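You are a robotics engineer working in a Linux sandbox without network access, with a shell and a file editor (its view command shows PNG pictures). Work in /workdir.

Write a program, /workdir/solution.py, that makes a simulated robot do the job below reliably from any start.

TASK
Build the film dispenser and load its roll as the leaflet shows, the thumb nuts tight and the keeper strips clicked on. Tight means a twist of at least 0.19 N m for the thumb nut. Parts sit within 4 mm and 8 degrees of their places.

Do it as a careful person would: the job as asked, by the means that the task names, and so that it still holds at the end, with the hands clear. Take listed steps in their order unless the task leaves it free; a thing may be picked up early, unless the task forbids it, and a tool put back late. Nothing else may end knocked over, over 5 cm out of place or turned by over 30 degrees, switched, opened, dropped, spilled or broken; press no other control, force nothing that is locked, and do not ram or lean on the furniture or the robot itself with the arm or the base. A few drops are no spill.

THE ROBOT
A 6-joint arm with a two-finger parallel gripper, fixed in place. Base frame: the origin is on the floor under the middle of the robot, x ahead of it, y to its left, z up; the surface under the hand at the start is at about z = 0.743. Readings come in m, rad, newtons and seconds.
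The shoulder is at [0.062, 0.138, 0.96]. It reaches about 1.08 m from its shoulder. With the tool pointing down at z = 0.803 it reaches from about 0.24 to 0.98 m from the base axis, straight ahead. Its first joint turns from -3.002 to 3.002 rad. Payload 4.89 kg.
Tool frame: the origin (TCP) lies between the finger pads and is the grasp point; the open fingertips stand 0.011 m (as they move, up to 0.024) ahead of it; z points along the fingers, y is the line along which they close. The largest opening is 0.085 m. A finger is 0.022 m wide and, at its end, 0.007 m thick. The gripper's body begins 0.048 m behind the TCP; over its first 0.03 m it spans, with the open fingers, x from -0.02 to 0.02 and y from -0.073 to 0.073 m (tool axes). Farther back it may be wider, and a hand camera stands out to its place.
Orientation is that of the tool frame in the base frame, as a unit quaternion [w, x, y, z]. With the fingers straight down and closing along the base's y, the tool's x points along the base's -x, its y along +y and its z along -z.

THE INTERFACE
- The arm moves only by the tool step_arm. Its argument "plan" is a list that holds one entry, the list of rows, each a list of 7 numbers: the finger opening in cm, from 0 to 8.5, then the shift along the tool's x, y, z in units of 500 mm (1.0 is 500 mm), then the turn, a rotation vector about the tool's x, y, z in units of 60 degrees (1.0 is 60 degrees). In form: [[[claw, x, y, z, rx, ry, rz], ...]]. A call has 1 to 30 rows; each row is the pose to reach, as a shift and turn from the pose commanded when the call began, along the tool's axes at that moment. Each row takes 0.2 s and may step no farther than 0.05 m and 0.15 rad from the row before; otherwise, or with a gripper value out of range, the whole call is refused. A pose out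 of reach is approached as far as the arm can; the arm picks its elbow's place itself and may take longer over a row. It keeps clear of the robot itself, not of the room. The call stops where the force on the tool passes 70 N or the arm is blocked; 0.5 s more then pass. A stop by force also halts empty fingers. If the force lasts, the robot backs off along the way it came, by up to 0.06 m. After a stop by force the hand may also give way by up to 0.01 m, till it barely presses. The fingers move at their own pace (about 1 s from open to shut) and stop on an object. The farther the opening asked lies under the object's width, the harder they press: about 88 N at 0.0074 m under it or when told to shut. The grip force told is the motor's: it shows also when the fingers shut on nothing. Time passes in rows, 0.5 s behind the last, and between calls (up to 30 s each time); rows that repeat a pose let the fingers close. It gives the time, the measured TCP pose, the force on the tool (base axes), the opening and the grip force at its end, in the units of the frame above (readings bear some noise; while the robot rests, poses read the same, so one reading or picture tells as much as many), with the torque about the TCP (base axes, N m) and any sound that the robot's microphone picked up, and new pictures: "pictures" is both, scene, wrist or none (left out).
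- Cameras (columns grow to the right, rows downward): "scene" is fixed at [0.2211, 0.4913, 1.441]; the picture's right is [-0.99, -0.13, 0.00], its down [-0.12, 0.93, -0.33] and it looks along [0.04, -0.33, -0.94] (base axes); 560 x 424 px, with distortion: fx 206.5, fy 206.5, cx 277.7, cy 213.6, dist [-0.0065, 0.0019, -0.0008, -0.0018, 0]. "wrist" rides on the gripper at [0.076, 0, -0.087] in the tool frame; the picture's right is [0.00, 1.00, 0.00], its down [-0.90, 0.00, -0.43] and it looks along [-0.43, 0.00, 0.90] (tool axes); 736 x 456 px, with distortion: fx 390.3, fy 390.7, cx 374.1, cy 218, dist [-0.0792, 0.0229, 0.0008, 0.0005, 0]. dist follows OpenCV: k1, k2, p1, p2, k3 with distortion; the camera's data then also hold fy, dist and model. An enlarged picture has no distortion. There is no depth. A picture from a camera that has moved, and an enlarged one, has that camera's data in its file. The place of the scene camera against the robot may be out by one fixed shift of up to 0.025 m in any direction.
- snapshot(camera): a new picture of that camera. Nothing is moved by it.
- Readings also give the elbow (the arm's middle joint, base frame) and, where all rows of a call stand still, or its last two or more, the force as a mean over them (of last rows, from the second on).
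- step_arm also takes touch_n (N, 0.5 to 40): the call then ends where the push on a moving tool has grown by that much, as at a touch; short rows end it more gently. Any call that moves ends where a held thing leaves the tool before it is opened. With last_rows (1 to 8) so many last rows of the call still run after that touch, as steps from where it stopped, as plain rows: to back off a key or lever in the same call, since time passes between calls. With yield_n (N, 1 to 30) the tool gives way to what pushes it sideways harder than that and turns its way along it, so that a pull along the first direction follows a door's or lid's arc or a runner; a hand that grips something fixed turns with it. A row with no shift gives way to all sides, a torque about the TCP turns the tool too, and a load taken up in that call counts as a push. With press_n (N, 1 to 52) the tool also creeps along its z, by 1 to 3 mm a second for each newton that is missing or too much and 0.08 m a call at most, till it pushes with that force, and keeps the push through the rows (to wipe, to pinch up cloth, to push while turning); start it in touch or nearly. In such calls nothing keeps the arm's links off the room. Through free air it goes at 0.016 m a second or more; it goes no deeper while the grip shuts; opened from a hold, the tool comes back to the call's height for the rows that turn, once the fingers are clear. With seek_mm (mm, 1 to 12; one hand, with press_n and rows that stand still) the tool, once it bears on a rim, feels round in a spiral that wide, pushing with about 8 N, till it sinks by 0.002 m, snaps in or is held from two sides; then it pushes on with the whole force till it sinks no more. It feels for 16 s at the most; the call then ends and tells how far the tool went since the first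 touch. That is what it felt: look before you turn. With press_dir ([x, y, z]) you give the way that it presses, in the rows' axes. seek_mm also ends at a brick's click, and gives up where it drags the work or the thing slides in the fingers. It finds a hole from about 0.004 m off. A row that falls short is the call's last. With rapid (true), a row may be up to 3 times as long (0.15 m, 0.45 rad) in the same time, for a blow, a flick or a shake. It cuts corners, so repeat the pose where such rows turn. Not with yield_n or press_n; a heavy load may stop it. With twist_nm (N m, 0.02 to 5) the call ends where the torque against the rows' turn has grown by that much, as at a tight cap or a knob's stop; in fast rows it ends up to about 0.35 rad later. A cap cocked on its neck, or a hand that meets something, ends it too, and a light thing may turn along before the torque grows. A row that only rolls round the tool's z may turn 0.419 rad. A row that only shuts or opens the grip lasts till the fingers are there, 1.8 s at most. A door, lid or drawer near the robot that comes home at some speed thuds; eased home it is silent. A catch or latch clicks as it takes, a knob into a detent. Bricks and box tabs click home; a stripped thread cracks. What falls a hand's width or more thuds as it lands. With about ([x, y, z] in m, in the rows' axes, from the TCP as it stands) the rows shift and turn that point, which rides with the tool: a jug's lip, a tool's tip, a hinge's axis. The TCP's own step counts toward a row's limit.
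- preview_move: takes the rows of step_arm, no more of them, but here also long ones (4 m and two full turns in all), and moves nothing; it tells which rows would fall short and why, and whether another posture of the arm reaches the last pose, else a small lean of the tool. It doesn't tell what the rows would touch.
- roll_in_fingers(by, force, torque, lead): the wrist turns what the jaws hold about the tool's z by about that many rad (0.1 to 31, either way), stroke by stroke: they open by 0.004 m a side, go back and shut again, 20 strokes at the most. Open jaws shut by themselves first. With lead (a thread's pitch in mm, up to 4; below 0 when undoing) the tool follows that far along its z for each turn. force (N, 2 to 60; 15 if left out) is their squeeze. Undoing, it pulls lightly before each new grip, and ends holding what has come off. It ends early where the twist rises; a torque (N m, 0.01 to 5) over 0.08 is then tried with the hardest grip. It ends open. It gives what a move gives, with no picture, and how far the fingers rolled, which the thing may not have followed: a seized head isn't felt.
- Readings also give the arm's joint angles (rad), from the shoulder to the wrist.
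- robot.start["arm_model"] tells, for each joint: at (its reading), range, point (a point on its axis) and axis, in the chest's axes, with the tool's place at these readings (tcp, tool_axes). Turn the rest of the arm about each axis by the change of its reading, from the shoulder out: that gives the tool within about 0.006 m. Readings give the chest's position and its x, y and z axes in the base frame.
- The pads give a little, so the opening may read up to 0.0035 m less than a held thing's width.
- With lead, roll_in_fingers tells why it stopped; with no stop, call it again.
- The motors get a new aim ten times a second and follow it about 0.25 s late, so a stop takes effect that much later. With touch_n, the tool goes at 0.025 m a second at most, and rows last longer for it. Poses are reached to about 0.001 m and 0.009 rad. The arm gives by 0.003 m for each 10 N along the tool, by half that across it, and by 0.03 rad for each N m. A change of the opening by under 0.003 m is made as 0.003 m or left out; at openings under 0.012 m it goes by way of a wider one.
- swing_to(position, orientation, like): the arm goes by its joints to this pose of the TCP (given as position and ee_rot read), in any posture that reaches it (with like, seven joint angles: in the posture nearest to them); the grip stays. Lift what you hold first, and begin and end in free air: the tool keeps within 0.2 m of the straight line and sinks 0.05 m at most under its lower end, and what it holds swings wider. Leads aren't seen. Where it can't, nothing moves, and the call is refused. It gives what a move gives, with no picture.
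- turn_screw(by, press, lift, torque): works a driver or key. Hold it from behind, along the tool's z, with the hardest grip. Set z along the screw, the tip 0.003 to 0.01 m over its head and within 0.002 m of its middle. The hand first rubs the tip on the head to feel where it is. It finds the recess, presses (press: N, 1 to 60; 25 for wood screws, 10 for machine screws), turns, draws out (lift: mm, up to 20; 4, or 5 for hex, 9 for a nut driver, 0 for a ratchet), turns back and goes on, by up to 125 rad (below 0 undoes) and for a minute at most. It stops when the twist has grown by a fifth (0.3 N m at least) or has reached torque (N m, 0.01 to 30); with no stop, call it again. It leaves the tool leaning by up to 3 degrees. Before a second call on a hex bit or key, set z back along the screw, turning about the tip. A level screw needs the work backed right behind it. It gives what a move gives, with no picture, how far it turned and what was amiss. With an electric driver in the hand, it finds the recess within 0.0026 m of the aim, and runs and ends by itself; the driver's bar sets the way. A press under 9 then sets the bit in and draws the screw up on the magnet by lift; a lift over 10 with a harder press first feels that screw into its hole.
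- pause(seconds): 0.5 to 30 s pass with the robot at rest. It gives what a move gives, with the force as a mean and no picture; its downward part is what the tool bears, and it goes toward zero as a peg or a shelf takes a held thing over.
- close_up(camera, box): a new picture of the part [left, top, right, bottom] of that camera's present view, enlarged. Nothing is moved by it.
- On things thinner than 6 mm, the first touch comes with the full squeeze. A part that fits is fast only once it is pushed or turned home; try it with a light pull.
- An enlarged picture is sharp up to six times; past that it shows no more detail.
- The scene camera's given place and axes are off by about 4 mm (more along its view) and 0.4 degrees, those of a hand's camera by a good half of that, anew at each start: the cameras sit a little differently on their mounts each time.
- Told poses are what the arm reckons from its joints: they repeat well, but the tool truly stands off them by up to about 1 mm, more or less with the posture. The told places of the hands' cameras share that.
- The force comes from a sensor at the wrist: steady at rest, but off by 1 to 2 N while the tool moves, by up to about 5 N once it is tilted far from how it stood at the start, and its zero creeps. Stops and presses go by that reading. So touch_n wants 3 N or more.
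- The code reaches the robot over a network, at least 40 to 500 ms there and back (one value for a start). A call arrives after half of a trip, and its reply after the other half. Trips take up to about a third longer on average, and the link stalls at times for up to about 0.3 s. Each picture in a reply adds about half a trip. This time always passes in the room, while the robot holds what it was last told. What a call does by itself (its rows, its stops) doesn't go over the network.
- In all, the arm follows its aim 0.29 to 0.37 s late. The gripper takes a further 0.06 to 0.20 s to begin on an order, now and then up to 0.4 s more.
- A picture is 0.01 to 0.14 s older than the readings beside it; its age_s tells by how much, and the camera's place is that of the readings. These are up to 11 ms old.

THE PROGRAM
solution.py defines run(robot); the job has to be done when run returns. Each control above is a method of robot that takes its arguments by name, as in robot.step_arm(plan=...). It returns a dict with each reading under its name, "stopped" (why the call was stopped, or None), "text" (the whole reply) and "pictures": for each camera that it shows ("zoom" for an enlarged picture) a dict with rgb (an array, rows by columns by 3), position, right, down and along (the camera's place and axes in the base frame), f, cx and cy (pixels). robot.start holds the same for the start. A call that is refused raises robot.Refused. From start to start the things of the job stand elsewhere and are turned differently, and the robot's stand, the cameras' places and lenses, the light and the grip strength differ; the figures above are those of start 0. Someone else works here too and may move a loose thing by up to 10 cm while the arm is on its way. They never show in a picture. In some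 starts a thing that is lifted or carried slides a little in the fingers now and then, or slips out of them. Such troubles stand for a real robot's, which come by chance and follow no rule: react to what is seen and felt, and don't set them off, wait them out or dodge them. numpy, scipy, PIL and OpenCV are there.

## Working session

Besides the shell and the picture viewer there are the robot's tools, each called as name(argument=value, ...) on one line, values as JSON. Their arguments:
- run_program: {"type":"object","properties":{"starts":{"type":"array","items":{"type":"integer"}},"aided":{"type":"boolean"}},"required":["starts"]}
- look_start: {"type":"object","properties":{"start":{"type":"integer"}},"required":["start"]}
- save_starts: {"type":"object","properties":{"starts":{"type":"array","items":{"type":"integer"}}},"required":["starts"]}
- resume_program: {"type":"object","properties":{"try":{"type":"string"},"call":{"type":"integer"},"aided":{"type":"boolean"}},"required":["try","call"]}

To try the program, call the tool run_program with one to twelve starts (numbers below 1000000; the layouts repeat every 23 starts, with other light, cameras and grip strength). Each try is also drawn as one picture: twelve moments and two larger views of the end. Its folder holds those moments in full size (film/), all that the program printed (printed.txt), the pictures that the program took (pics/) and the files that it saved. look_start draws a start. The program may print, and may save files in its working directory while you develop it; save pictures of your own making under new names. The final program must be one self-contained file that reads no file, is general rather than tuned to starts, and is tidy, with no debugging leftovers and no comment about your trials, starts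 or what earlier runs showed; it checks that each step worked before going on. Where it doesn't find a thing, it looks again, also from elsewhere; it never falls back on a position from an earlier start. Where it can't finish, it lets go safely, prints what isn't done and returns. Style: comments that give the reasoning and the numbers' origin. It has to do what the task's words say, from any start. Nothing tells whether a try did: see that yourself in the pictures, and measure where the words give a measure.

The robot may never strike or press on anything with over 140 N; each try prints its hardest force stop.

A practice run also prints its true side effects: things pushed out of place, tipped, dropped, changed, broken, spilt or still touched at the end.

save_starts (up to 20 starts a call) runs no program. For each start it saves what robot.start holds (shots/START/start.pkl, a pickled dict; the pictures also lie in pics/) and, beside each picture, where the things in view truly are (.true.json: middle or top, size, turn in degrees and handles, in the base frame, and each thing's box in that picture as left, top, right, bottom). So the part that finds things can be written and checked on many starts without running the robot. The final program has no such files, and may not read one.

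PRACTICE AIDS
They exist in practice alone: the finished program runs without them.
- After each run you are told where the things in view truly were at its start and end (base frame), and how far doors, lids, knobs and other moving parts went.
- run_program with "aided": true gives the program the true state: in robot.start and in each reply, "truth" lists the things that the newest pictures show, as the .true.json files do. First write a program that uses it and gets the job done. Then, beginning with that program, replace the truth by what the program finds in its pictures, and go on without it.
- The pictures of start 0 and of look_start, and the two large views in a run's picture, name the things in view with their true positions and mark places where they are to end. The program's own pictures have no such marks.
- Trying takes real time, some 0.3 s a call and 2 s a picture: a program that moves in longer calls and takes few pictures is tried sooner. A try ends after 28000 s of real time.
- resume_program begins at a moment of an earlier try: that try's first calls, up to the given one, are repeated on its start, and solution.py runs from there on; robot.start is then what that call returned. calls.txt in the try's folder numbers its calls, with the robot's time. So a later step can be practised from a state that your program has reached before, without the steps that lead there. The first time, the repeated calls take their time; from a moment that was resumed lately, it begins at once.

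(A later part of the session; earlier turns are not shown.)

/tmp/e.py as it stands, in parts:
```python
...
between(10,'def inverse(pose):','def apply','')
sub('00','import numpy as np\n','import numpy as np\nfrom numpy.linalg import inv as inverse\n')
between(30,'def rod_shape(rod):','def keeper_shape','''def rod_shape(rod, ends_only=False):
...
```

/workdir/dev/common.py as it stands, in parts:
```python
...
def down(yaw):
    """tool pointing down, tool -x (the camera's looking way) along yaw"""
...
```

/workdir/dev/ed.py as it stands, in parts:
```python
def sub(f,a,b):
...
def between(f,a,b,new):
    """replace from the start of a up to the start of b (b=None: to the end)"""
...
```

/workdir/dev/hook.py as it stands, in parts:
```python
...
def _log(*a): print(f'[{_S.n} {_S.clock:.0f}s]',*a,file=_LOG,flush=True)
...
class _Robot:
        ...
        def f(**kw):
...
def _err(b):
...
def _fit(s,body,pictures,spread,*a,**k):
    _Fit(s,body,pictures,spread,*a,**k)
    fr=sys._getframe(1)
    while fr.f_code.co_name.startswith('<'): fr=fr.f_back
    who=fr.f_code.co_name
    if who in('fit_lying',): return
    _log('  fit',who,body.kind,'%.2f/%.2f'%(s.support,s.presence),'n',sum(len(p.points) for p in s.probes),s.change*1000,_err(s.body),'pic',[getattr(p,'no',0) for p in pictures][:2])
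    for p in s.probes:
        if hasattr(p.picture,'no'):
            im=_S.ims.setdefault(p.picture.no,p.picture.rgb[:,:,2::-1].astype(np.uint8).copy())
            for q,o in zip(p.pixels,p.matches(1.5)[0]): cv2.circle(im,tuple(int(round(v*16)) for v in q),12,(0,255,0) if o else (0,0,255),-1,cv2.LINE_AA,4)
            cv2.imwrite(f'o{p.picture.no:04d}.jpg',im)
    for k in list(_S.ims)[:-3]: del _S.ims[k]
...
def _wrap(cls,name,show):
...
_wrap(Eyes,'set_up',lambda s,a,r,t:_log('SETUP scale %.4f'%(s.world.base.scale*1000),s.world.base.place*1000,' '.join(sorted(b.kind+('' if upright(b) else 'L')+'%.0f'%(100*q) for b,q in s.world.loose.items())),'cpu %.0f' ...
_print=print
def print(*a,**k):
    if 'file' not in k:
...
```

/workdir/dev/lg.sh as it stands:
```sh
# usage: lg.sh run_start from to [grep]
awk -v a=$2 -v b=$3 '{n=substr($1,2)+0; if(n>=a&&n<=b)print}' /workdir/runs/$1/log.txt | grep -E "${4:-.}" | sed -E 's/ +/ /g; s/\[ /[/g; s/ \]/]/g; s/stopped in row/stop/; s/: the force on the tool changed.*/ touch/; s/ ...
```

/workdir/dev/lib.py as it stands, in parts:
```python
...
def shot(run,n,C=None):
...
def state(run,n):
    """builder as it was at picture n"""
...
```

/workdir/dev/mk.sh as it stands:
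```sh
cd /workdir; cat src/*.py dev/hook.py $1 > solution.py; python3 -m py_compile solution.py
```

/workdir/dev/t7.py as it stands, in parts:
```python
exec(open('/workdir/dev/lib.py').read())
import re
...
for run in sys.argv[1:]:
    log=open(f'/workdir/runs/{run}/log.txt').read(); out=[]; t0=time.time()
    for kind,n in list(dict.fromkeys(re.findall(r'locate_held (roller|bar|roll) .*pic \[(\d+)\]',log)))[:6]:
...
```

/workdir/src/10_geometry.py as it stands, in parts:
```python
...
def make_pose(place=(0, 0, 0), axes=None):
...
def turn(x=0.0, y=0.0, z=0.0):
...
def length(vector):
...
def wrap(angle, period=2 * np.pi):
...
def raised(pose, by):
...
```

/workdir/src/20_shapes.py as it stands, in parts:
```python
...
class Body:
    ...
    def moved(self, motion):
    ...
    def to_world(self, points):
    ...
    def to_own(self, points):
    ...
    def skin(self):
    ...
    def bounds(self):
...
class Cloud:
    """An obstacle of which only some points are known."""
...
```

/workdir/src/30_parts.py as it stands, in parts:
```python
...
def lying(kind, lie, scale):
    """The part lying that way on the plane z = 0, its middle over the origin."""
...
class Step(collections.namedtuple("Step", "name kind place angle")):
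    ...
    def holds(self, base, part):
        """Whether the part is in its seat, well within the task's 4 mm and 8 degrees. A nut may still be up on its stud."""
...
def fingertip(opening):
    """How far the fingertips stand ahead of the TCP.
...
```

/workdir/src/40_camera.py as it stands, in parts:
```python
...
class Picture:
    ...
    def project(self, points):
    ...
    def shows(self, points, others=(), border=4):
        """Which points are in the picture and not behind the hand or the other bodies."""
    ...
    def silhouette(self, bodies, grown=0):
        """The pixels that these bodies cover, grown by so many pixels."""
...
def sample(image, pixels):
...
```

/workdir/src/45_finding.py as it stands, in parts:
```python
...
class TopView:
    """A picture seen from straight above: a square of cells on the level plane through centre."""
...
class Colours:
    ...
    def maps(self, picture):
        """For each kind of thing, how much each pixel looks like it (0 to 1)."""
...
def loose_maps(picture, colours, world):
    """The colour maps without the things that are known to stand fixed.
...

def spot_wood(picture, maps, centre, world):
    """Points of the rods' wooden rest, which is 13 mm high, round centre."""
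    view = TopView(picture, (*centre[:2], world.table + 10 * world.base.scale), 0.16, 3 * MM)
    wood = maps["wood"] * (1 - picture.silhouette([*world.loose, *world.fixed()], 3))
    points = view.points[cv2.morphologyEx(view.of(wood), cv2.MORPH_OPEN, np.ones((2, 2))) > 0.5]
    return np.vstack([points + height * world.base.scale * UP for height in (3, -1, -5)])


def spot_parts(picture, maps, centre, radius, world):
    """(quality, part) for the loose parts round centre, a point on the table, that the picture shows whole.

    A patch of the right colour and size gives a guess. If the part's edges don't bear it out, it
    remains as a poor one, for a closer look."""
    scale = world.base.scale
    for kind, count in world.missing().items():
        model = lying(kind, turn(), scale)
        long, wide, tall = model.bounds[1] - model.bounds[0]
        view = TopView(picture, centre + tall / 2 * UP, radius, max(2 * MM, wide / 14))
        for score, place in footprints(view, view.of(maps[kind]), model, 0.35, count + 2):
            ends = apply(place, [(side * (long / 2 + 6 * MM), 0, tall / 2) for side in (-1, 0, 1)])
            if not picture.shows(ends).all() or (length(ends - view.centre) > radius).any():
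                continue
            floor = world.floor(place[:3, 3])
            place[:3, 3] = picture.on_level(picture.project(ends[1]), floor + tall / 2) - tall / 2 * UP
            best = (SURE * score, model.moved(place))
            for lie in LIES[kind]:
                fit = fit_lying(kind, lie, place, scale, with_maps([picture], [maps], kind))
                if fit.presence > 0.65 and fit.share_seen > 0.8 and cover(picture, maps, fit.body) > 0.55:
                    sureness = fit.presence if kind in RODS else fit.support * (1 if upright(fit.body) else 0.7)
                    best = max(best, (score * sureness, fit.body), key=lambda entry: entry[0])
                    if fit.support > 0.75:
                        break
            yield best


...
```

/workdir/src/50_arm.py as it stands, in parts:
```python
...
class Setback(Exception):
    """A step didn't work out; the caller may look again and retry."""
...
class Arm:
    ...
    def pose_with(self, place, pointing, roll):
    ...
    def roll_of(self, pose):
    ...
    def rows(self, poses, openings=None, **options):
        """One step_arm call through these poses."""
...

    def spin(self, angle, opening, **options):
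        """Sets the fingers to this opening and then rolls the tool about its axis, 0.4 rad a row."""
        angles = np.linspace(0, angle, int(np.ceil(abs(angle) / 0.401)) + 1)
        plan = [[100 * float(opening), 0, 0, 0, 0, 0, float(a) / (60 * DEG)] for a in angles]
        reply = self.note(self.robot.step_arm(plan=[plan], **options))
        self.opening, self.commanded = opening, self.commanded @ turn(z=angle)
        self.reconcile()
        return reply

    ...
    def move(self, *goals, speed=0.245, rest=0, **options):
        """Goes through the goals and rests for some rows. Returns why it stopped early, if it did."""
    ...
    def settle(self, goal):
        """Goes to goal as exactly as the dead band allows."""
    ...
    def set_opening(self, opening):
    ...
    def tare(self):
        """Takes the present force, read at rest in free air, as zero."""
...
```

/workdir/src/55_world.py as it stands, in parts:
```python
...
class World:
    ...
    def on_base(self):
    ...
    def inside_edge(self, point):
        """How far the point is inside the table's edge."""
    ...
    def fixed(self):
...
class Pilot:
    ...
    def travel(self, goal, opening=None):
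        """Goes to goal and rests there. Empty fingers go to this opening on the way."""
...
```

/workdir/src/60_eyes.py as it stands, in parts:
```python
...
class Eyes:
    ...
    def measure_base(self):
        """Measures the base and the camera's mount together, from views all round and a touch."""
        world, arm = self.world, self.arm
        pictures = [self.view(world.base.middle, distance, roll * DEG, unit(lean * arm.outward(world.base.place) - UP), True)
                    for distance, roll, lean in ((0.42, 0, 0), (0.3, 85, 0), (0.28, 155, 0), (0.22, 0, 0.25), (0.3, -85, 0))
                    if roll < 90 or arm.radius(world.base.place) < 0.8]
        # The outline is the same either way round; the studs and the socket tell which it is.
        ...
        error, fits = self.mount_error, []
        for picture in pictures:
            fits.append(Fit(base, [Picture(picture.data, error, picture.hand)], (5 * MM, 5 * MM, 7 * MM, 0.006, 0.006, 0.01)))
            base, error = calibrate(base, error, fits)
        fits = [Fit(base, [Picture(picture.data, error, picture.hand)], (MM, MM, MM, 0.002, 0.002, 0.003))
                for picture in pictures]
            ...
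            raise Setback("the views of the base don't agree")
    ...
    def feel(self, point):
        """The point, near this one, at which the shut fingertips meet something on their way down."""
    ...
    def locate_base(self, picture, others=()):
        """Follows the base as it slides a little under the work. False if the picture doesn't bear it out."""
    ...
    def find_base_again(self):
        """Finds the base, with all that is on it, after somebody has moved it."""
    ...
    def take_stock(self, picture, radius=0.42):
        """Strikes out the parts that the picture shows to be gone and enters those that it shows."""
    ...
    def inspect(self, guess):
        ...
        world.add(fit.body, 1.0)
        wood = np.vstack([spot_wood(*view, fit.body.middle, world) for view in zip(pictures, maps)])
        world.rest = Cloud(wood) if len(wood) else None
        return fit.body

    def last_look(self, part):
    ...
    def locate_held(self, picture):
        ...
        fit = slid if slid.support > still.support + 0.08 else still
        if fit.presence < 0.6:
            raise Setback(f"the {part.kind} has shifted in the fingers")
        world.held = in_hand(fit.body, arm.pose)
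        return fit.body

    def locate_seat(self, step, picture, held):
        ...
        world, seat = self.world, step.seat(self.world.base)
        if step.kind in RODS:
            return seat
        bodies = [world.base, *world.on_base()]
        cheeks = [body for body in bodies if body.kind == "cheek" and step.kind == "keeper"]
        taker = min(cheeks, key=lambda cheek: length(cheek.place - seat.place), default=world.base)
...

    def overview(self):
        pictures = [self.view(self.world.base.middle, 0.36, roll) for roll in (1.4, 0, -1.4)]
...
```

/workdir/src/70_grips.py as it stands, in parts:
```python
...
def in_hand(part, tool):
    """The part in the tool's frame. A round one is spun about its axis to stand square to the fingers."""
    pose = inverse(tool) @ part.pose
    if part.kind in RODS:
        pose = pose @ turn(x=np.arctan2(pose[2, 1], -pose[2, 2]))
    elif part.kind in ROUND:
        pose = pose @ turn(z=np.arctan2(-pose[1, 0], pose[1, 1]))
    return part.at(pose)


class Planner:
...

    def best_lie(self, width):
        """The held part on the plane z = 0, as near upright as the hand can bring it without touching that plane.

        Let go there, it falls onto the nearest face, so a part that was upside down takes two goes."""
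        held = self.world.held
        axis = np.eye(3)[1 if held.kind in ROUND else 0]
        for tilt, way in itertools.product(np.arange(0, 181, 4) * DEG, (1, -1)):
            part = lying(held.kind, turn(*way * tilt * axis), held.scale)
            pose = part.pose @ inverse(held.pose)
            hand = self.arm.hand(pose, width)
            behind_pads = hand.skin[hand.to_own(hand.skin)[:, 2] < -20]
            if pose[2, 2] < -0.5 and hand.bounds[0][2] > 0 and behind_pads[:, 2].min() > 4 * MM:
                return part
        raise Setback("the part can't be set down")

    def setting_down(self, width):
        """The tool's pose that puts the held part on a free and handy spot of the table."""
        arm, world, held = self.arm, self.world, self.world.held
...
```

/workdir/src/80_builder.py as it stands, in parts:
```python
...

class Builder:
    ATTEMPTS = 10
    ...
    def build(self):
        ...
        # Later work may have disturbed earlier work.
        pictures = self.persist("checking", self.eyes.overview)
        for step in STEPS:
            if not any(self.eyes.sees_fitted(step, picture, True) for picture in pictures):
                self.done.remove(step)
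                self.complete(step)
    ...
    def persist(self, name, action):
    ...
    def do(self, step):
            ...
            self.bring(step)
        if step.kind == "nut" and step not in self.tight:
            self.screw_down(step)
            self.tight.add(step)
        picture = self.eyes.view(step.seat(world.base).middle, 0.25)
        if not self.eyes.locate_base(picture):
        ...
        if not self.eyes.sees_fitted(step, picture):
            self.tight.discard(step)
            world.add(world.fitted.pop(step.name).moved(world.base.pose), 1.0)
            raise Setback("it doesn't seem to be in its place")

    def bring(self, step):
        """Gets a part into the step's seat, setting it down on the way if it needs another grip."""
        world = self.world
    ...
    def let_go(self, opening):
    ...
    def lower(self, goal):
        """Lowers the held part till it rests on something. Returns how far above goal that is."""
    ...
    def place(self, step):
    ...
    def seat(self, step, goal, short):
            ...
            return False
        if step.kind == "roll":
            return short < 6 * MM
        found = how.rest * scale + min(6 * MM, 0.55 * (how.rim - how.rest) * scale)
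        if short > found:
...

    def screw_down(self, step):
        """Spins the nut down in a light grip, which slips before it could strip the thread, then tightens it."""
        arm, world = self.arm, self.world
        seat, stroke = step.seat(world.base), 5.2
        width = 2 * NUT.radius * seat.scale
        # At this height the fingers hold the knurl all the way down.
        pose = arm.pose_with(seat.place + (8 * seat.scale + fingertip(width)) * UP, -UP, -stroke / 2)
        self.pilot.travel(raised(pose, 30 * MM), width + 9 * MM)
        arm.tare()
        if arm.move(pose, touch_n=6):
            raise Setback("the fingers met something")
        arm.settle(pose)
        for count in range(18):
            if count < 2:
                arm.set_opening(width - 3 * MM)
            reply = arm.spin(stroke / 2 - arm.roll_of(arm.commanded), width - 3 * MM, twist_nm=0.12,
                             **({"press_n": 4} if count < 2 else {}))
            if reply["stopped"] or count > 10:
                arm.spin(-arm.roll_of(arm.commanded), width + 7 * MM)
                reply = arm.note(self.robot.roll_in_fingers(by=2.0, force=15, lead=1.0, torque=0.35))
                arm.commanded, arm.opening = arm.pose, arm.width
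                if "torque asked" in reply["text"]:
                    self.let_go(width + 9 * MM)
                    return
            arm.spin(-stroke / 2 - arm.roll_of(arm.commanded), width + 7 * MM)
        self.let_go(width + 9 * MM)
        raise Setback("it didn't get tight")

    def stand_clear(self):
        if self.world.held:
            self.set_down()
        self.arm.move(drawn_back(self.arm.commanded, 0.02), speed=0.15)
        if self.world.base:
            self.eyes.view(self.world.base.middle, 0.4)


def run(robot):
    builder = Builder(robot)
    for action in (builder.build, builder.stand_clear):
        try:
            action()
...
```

```bash
cd /workdir; sed -i "2d; s/^sub('00',/sub(0,/" /tmp/e.py; python3 /tmp/e.py && (python3 dev/t7.py 028_start{22,9,12,15,19} > /tmp/a.txt 2>&1 &  python3 dev/t7.py 028_start{21,16,6,17} > /tmp/b.txt 2>&1; wait); cat /tmp/a.txt /tmp/b.txt
```

```text
start22 roller 75/86 n92 0.3; roller 72/87 n93 0.7; bar 73/81 n59 1.2; bar 85/87 n47 -0.4; | 3s; roller 91; roller 89; bar 88; bar 89
start9 roller 75/86 n88 0.2; roller 76/84 n88 0.2; bar 92/92 n26 -2.0; bar 66/72 n82 0.5; | 2s; roller 85 [ 0.6 -0.3  2.2]; roller 88 [-0.  -0.7  2.3]; bar 85; bar 79; bar 83 [ 0.9 -1.7  1.6]; bar 90
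start12 roller 77/87 n87 0.0; roller 75/88 n85 -0.2; bar 77/84 n61 -0.3; bar 68/78 n63 -0.7; roll 74/93 n177 0.2; | 4s; roller 78; roller 83; bar 78; bar 71; roll 90
start15 roller 74/85 n93 0.4; roller 63/87 n93 0.3; bar 73/80 n60 0.7; bar 64/80 n59 -0.2; roll 79/92 n213 -0.2; | 3s; roller 80; roller 88; bar 89; bar 87; roll 93
start19 roller 74/88 n106 -0.3; roller 75/86 n99 0.6; bar 77/84 n64 0.1; bar 68/76 n66 0.8; roll 76/92 n226 0.9; | 3s; roller 87; roller 92; bar 89; bar 89; roll 100
start21 roller 76/86 n86 0.7; roller 63/85 n87 -0.3; bar 74/83 n58 0.3; bar 62/73 n71 -0.4; roll 78/96 n245 -1.0; | 4s; roller 78; roller 85; bar 86; bar 87; roll 79
start16 roller 73/88 n93 -0.4; roller 66/85 n92 -0.3; bar 76/76 n59 -0.5; bar 73/77 n81 0.3; | 2s; roller 87; roller 87; bar 85; bar 86
start6 roller 72/87 n99 0.7; roller 77/87 n99 0.5; bar 72/78 n64 0.8; bar 65/77 n66 -0.2; bar 76/82 n66 -0.1; bar 67/78 n63 1.0; | 4s; roller 86; roller 86; bar 86; bar 88; bar 72 [-6.1 -7.9 -9.8]; bar 81 [-1.2 -7.6 -9.2]
start17 roller 66/80 n97 -0.4; roller 81/85 n97 0.0; bar 70/79 n63 0.3; bar 60/70 n63 0.6; bar 68/76 n63 -0.1; bar 67/75 n63 -0.1; | 3s; roller 83; roller 86; roller 87; bar 83; bar 80 [-5.7 -7.6 -9.8]; bar 76 [2.2 0.3 1.5]
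```

```bash
cd /workdir; cat > /tmp/e.py <<'EOF'
exec(open('/workdir/dev/ed.py').read())
sub(60,'''        if fit.presence < 0.6:
            raise Setback(f"the {part.kind} has shifted in the fingers")
        world.held = in_hand(fit.body, arm.pose)
        return fit.body
''','''        if part.kind in RODS:
            fit = fit_ends(fit.body, [picture])
        if fit.presence < 0.58:
            raise Setback(f"the {part.kind} has shifted in the fingers")
        world.held = in_hand(part.at(fit.body.pose), arm.pose)
        return world.held.moved(arm.pose)
''')
between(60,'    def overview(self):',None,'''    def views_along_slots(self, target, distance):
        """Pictures of the base from its left, its right and above; the first two show the floors of the slots."""
        along = make_pose(target, self.world.base.pose[:3, :3]) @ turn(x=np.pi)
        roll = wrap(self.arm.roll_of(along), np.pi)
        for roll in (roll, roll - np.copysign(np.pi, roll), 0):
            picture = self.view(target, distance, np.clip(roll, -2.7, 2.7))
            if not self.locate_base(picture):
                self.find_base_again()
                raise Setback("the base has been moved")
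            yield picture

    def sees_fitted(self, step, picture):
        """Whether the picture shows the step's part in its seat, or None if that is hidden."""
        world, seat = self.world, step.seat(self.world.base)
        others = [world.base, *(part.moved(world.base.pose) for name, part in world.fitted.items() if name != step.name)]
        fit = Fit(seat, [picture], (MM, 0 if step.kind == "bar" else MM, 0.5 * MM, 0.005, 0.005, 0.005), others)
        if fit.share_seen < 0.3:
            return None
        if step.kind in ("roller", "bar"):
            # A slot shows the cheek's colour unless a pin lies in it.
            rod = RODS[step.kind]
            pins = seat.to_world([(side * (rod.half_body + rod.half_length) / 2, 0, rod.pin_radius) for side in (-1, 1)])
            empty = sample(self.colours.maps(picture)["cheek"], picture.project(pins)[None])[0] > 0.7
            if (empty & picture.shows(pins, others)).any():
                return False
        # A bar's dark flank may not show against the shade under it.
        return fit.presence > (0.3 if step.kind == "bar" else 0.55) and step.holds(world.base, fit.body)


''')
sub(80,'''        pictures = self.persist("checking", self.eyes.overview)
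        for step in STEPS:
            if not any(self.eyes.sees_fitted(step, picture, True) for picture in pictures):
''','''        pictures = self.persist("checking", lambda: list(self.eyes.views_along_slots(self.world.base.middle, 0.38)))
        for step in STEPS:
            if {self.eyes.sees_fitted(step, picture) for picture in pictures} - {None} == {False}:
''')
between(80,'        picture = self.eyes.view(step.seat(world.base).middle, 0.25)','            self.tight.discard(step)','''        pictures = self.eyes.views_along_slots(step.seat(world.base).middle, 0.33 if step.kind in RODS else 0.26)
        if not any(self.eyes.sees_fitted(step, picture) for picture in pictures):
''')
sub(80,'''        if step.kind == "roll":
            return short < 6 * MM
''','''        if step.kind in RODS:
            # A rod would turn between the pads if it were pressed on one end.
            return short < 4.5 * MM
''')
between(80,'    def screw_down(self, step):','    def stand_clear','''    def screw_down(self, step):
        """Spins the nut down in a light grip, which slips before it could strip the thread, then tightens it."""
        arm, seat, stroke = self.arm, step.seat(self.world.base), 5.2
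        width = 2 * NUT.radius * seat.scale
        # At this height the fingers hold the knurl all the way down.
        pose = arm.pose_with(seat.place + (8 * seat.scale + fingertip(width)) * UP, -UP, -stroke / 2)
        self.pilot.travel(raised(pose, 30 * MM), width + 9 * MM)
        arm.tare()
        if arm.move(pose, touch_n=6):
            self.let_go(width + 9 * MM)
            raise Setback("the fingers met something")
        arm.settle(pose)
        # The nut goes down in 7 to 9 strokes. The first two press it lightly so that its thread takes.
        tight = False
        for count in range(16):
            if count < 2:
                arm.set_opening(width - 3 * MM)
            reply = arm.spin(stroke / 2, width - 3 * MM, 0.25, twist_nm=0.12, **({"press_n": 4} if count < 2 else {}))
            if arm.width < width - 4 * MM:
                break
            if reply["stopped"] or count > 9:
                arm.spin(-1.0, width + 7 * MM)
                arm.settle(make_pose(pose[:3, 3], arm.commanded[:3, :3]))
                if tight := self.tighten(width):
                    break
                arm.rows([make_pose(pose[:3, 3], arm.commanded[:3, :3])] * 3, [width + 7 * MM] * 3)
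            arm.spin(-stroke / 2, width + 7 * MM)
        self.let_go(width + 9 * MM)
        top = seat.to_world((0, 0, NUT.top))
        return tight and self.eyes.feel(top)[2] < top[2] + 2.5 * MM

    def tighten(self, width):
        """Turns the nut on in small steps till it bears 1.5 times the twist asked for. Returns whether it did.

        One reading is off by up to 0.1 N m as the knurl works in the pads, so four are averaged.
        Pressing down meanwhile keeps the light base from turning along."""
        arm = self.arm
        zero, height, twists = arm.reply["moment"][2], arm.place[2], [0.0] * 3
        arm.set_opening(width - 6.5 * MM)
        while len(twists) < 28 and arm.place[2] > height - 6 * MM:
            twists.append(arm.rows([arm.commanded @ turn(z=0.07)] * 4, press_n=8)["moment"][2] - zero)
            if np.mean(twists[-4:]) > 1.5 * TIGHT:
                return True
        return False

''')
sub(80,'''        if step.kind == "nut" and step not in self.tight:
            self.screw_down(step)
            self.tight.add(step)
''','''        if step.kind == "nut" and step not in self.tight and self.screw_down(step):
            self.tight.add(step)
''')
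sub(80,'''            raise Setback("it doesn't seem to be in its place")
''','''            raise Setback("it doesn't seem to be in its place")
        if step.kind == "nut" and step not in self.tight:
            raise Setback("it didn't get tight")
''')
sub(80,'''            self.let_go(width + 9 * MM)
            raise Setback("the fingers met something")
''','''            self.let_go(width + 9 * MM)
            return False
''')
sub(80,"class Builder:","TIGHT = 0.19  # N m, as the task asks\n\n\nclass Builder:")
between(50,'    def spin(self, angle, opening, **options):','        plan = [[100 * float(opening), 0, 0','''    def spin(self, roll, opening, pace=0.4, **options):
        """Sets the fingers to this opening and then turns the last joint to roll, by pace (rad) a row."""
        angle = roll - self.roll_of(self.commanded)
        angles = np.linspace(0, angle, int(np.ceil(abs(angle) / pace)) + 1)
''')
between(70,'    def best_lie(self, width):','    def setting_down','''    def best_lie(self, width):
        """The held part on the plane z = 0, as near upright as the hand can bring it without touching that plane.

        Let go there, it falls onto the nearest face, so a part that was upside down takes two goes.
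        One that has slid up between the pads is let go a few millimetres over the plane."""
        held = self.world.held
        axis = np.eye(3)[1 if held.kind in ROUND else 0]
        for drop, tilt, way in itertools.product((3 * MM, 15 * MM), np.arange(0, 181, 4) * DEG, (1, -1)):
            part = lying(held.kind, turn(*way * tilt * axis), held.scale)
            pose = part.pose @ inverse(held.pose)
            hand = self.arm.hand(pose, width)
            lift = max(0.0, MM - hand.bounds[0][2], 4 * MM - hand.skin[hand.to_own(hand.skin)[:, 2] < -20, 2].min())
            if pose[2, 2] < -0.5 and lift < drop:
                return part.at(raised(part.pose, lift))
        raise Setback("the part can't be set down")

''')
# the rest, from every stock-taking
between(45,'def spot_wood(','def spot_parts','''def spot_wood(picture, maps, centre, radius, world):
    """Points of the rods' wooden rest, which is 13 mm high, round centre."""
    view = TopView(picture, (*centre[:2], world.table + 10 * world.base.scale), radius, 3 * MM)
    wood = maps["wood"] * (1 - picture.silhouette([*world.loose, *world.fixed()], 3))
    points = view.points[cv2.morphologyEx(view.of(wood), cv2.MORPH_OPEN, np.ones((2, 2))) > 0.5]
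    points = points[np.array([world.inside_edge(point) > 0 for point in points], bool)]
    return np.vstack([points + height * world.base.scale * UP for height in (3, -1, -5)])


''')
sub(60,'''        wood = np.vstack([spot_wood(*view, fit.body.middle, world) for view in zip(pictures, maps)])
        world.rest = Cloud(wood) if len(wood) else None
        return fit.body
''','''        self.locate_rest(pictures, maps, fit.body.middle, 0.16)
        return fit.body

    def locate_rest(self, pictures, maps, centre, radius):
        """Renews what is known of the rest within radius of centre."""
        world = self.world
        points = [spot_wood(*view, centre, radius, world) for view in zip(pictures, maps)]
        if world.rest:
            points.append(world.rest.skin[length((world.rest.skin - centre)[:, :2]) > radius])
        world.rest = Cloud(np.vstack(points)) if sum(map(len, points)) else None
''')
sub(60,'''        for picture in pictures:
            self.take_stock(picture)

''','''        self.locate_rest(pictures, [self.take_stock(picture) for picture in pictures], world.base.place, 0.7)

''')
sub('/workdir/dev/hook.py',"_print=print\n","_wrap(Eyes,'feel',lambda s,a,r,t:_log(' feel %.1f'%((r[2]-a[0][2])*1000)))\n_wrap(Eyes,'sees_fitted',lambda s,a,r,t:_log(' sees',a[0].name,r))\n_fe=fit_ends\ndef fit_ends(rod,*a):\n    f=_fe(rod,*a); _log('  ends',rod.kind,'%.2f/%.2f'%(f.support,f.presence),f.count,'%.1f'%(length(f.body.place-rod.place)*1000),_err(f.body)); return f\n_print=print\n")
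sub('/workdir/dev/hook.py',"if who in('fit_lying',): return","if who in('fit_lying','fit_ends'): return")
EOF
python3 /tmp/e.py; sh dev/mk.sh
cat > dev/t8.py <<'EOF'
exec(open('/workdir/dev/lib.py').read())
import re
for run in sys.argv[1:]:
    log=open(f'/workdir/runs/{run}/log.txt').read(); out=[]
    for kind,n in list(dict.fromkeys(re.findall(r'sees_fitted (roller|bar) .*pic \[(\d+)\]',log)))[:4]:
        n=int(n); B=state(run,n); p=shot(run,n); step=[s for s in STEPS if s.name==list(B.world.fitted)[-1]][0]; seat=step.seat(B.world.base); rod=RODS[kind]
        m=B.eyes.colours.maps(p)["cheek"]
        def pv(seat,rod):
            pins=seat.to_world([(side*(rod.half_body+rod.half_length)/2,0,rod.pin_radius) for side in(-1,1)])
            return ','.join('%.1f'%v if s else '-' for v,s in zip(sample(m,p.project(pins)[None])[0],p.shows(pins,[b for b in B.world.on_base() if b.kind=='cheek'])))
        nxt=STEPS[STEPS.index(step)+1]
        out.append(f"{kind[:3]} {pv(seat,rod)} {str(B.eyes.sees_fitted(step,p))[0]}"+(f" (next {pv(nxt.seat(B.world.base),RODS[nxt.kind])})" if nxt.kind in RODS else ''))
    print(run[4:],'; '.join(out))
EOF
python3 dev/t8.py 028_start{5,6,9,12,14,15,16,17,18,19,21,22}
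```

```text
start5 rol 0.0,0.0 T (next -,1.0); rol 0.0,0.0 T (next -,-); bar 0.0,0.0 T (next -,1.0); bar 0.0,0.0 T (next -,1.0)
start6 rol 0.1,0.2 T (next 1.0,1.0); rol 0.0,0.0 T (next -,-); bar 0.0,0.0 T (next -,1.0); bar 0.0,0.1 T (next -,1.0)
start9 rol 0.0,- T (next -,-); rol 0.0,- T (next 1.0,-); bar 1.0,0.0 F (next -,-); bar 0.1,0.0 T
start12 rol 0.7,0.0 F (next 1.0,1.0); rol 0.2,0.0 T (next -,-); bar 0.0,0.0 T (next -,1.0); bar 0.0,0.0 T
start14 rol 0.1,0.0 T (next 1.0,1.0); rol 0.3,0.0 T (next -,-); bar 0.0,0.1 T (next -,1.0); bar 0.0,0.8 F (next -,1.0)
start15 rol -,0.0 T (next 1.0,1.0); rol -,0.0 T (next -,-); bar 0.0,0.0 T (next -,1.0); bar 0.0,0.1 T
start16 rol 0.0,0.0 T (next 1.0,1.0); rol 0.0,0.2 T (next -,-); bar 0.0,0.0 T (next -,-); bar 0.0,0.0 T
start17 rol 0.0,0.0 T (next -,1.0); rol 0.0,0.1 T (next -,-); bar 0.0,0.0 T (next -,1.0); bar 0.0,0.0 T (next -,1.0)
start18 rol 1.0,0.0 F (next 1.0,1.0); rol 0.9,0.0 F (next -,-); bar 0.4,0.3 T (next -,1.0); bar 0.1,0.5 T (next -,1.0)
start19 rol 0.3,0.0 T (next 1.0,1.0); rol 0.3,0.0 T (next -,-); bar 0.1,0.4 T (next -,1.0); bar 0.2,0.3 T
start21 rol 0.2,0.0 T (next 1.0,1.0); rol 0.1,0.0 T (next -,-); bar 0.0,0.0 T (next -,1.0); bar 0.0,0.0 T
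start22 rol -,0.0 T (next 1.0,1.0); rol -,0.0 T (next -,-); bar 0.0,0.0 T (next -,1.0); bar 0.0,1.0 F
```

```bash
cd /workdir; cat > /tmp/e.py <<'EOF'
exec(open('/workdir/dev/ed.py').read())
between(60,'        if step.kind in ("roller", "bar"):\n            # A slot shows',None,'''        if step.kind == "bar":
            # A bar's dark flank may not show against the shade under it, but a slot without a pin shows blue.
            x = (BAR.half_body + BAR.half_length) / 2
            pins = seat.to_world([[(side * x, y, BAR.pin_radius) for y in (0, -1.5, 1.5)] for side in (-1, 1)])
            empty = sample(self.colours.maps(picture)["cheek"], picture.project(pins)).min(1) > 0.9
            return fit.presence > 0.3 and not (empty & picture.shows(pins[:, 0], others)).any()
        part = fit_ends(fit.body, [picture], others).body if step.kind in RODS else fit.body
        return fit.presence > 0.55 and step.holds(world.base, part)


''')
sub('/workdir/dev/t8.py',"""out.append(f"{kind[:3]} {pv(seat,rod)} {str(B.eyes.sees_fitted(step,p))[0]}"+(f" (next {pv(nxt.seat(B.world.base),RODS[nxt.kind])})" if nxt.kind in RODS else ''))""","""out.append(f"{kind[:3]} {str(B.eyes.sees_fitted(step,p))[0]}{str(B.eyes.sees_fitted(nxt,p))[0].lower()}")""")
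EOF
python3 /tmp/e.py; sh dev/mk.sh; python3 dev/t8.py 028_start{5,6,9,12,14,15,16,17,18,19,21,22}
```

```text
start5 rol Tf; rol Tt; bar Tf; bar Tf
start6 rol Tf; rol Tf; bar Tn; bar Tn
start9 rol Tf; rol Tf; bar Ff; bar Tf
start12 rol Tf; rol Tt; bar Tf; bar Tf
start14 rol Tf; rol Tf; bar Tf; bar Tf
start15 rol Tf; rol Tt; bar Tn; bar Tf
start16 rol Tf; rol Tt; bar Tn; bar Tf
start17 rol Tf; rol Tt; bar Tf; bar Tn
start18 rol Tf; rol Tt; bar Tf; bar Tf
start19 rol Tf; rol Tf; bar Tn; bar Tf
start21 rol Tf; rol Tt; bar Tn; bar Tf
start22 rol Tf; rol Tt; bar Tn; bar Ff
```

```bash
cd /workdir; cat > /tmp/e.py <<'EOF'
exec(open('/workdir/dev/ed.py').read())
sub(60,'''            return fit.presence > 0.3 and not (empty & picture.shows(pins[:, 0], others)).any()
''','''            return fit.presence > 0.3 and not empty.any() if picture.shows(pins[:, 0], others).all() else None
''')
EOF
python3 /tmp/e.py; sh dev/mk.sh; n=$(grep "front bar: the bar slipped" runs/028_start6/log.txt | grep -oE "^\[[0-9]+" | tr -d '['); W=140 sh dev/lg.sh 028_start6 $n 999 "PRINT|lower|closely|last_look|grip|held" | head -30
```

```text
[638] {} [558.3 424.4 828.8] F [-0.8 0.4 -0.1] Mz -0.02 w 0.0044 0.0 ['stop 1: the held thing left the tool; the commanded pose is now the m
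[638] PRINT front bar: the bar slipped out of the fingers
[641] grip bar [574.5 415.7 756.3] r 0.66 cost 8.9 fits 1 lean 28 roll 1.3 open+6 t 24.7
[646] fit fit_closely bar 0.62/0.68 n 392 [0.8 -0.1 1. 0 5. 0.6] err [-8.2 2.5 -27.7] tilt 135 pic [644, 644]
[646] fit fit_closely bar 0.63/0.67 n 386 [1.7 0.6 -0.3 0 0 7.3] err [-5.3 -0.3 -27.3] tilt 135 pic [644, 644]
[646] grip bar [571.4 407.9 762.] r 0.65 cost 9.2 fits 1 lean 28 roll 1.4 open+18 t 26.6
[649] fit last_look bar 0.14/0.28 n 414 [-0.2 0.5 0 0 0 16.] err [-3.8 -1.6 -16.] tilt 135 pic [649, 649]
[649] PRINT front bar: the bar has been moved
[652] grip bar [582.9 410.7 768.] r 0.66 cost 9.4 fits 1 lean 28 roll -2.0 open+6 t 22.2
[657] fit fit_closely bar 0.62/0.69 n 300 [1.4 -6.8 -8.8 0 -23.9 7.8] err [11.6 7.5 -18.8] tilt 135 pic [655, 655]
[657] fit fit_closely bar 0.57/0.63 n 378 [5.7 1.6 -0.5 0 0 16.1] err [0 -5.9 -27.5] tilt 135 pic [655, 655]
[657] grip bar [580.2 400.2 771.4] r 0.66 cost 1.2 fits 1 lean 14 roll 1.3 open+11 t 0.8
[660] fit last_look bar 0.28/0.60 n 492 [0.6 -1.4 0 0 0 15.] err [5.7 -7.4 -6.6] tilt 135 pic [660, 660]
[669] fit locate_held bar 0.56/0.83 n 306 [-0.1 -0.2 0.6 0.5 -3.5 6.1] err [7.4 -7.7 -6.] tilt 150 pic [669]
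[669] fit locate_held bar 0.71/0.81 n 221 [-2.1 0.2 -3.3 0 -187. -4.3] err [8.7 -8.1 4.1] tilt 150 pic [669]
[672] fit locate_held bar 0.72/0.82 n 220 [0.2 0 -0.2 0 -5. 0.4] err [8.8 -8.4 2.1] tilt 152 pic [672]
[672] fit locate_held bar 0.71/0.83 n 214 [0.1 0 -0.7 0 -23.2 0.3] err [8.8 -8.4 3.1] tilt 152 pic [672]
[676] lower short 19.3
[677] {'press_n': 8, 'seek_mm': 3} [548.8 431.9 804.2] F [0.1 -0.2 1.2] Mz -0.01 w 0.0136 94.4 ['the tool went since the first touch: [-0.00
[680] fit locate_held bar 0.72/0.83 n 216 [-0.5 -0.2 -0.1 0 -1.5 0.6] err [8.8 -9.3 2.] tilt 152 pic [680]
[680] fit locate_held bar 0.72/0.84 n 214 [-0.6 -0.2 -0.2 -0.1 -8.1 0.6] err [8.8 -9.3 2.4] tilt 152 pic [680]
[685] lower short 18.1
[686] {'press_n': 8, 'seek_mm': 3} [550.9 432.1 812.3] F [-0.1 0.4 1.2] Mz -0.02 w 0.0136 94.7 ['the tool went since the first touch: [0.001
[689] fit locate_held bar 0.73/0.82 n 218 [0.3 0.2 -0.2 0 -1.9 1.2] err [9.4 -9.1 2.3] tilt 152 pic [689]
[689] fit locate_held bar 0.73/0.81 n 216 [0.2 0.2 -0.4 0.1 -8.2 1.2] err [9.4 -9.1 2.7] tilt 152 pic [689]
[695] fit locate_held bar 0.74/0.84 n 217 [-0.2 -0.1 -0.1 0 -1.9 -0.4] err [8.9 -8.8 2.9] tilt 152 pic [695]
[695] fit locate_held bar 0.74/0.83 n 219 [1.5 -0.1 -0.3 0 -7.7 -0.5] err [7.6 -7.5 3.3] tilt 152 pic [695]
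[697] lower short 18.1
[698] {'press_n': 8, 'seek_mm': 3} [549.4 431.5 802.7] F [-0.3 0 0.5] Mz 0.01 w 0.0136 94.9 ['the tool went since the first touch: [-0.0011,
[699] PRINT front bar: it didn't go into its place
```

```bash
cd /workdir; python3 - <<'EOF'
exec(open('/workdir/dev/lib.py').read())
ims=[]
for n in (644,646):
    B=state('028_start6',n); p=shot('028_start6',n); m=loose_maps(p,B.eyes.colours,B.world)
    ims.append(np.hstack([p.rgb[:330,100:650,::-1],np.dstack(3*[m['bar']*255]).astype(np.uint8)[:330,100:650]]))
cv2.imwrite('pics/m.png',cv2.resize(np.vstack(ims),None,fx=1.3,fy=1.3))
EOF
```

```text
(no output)
```

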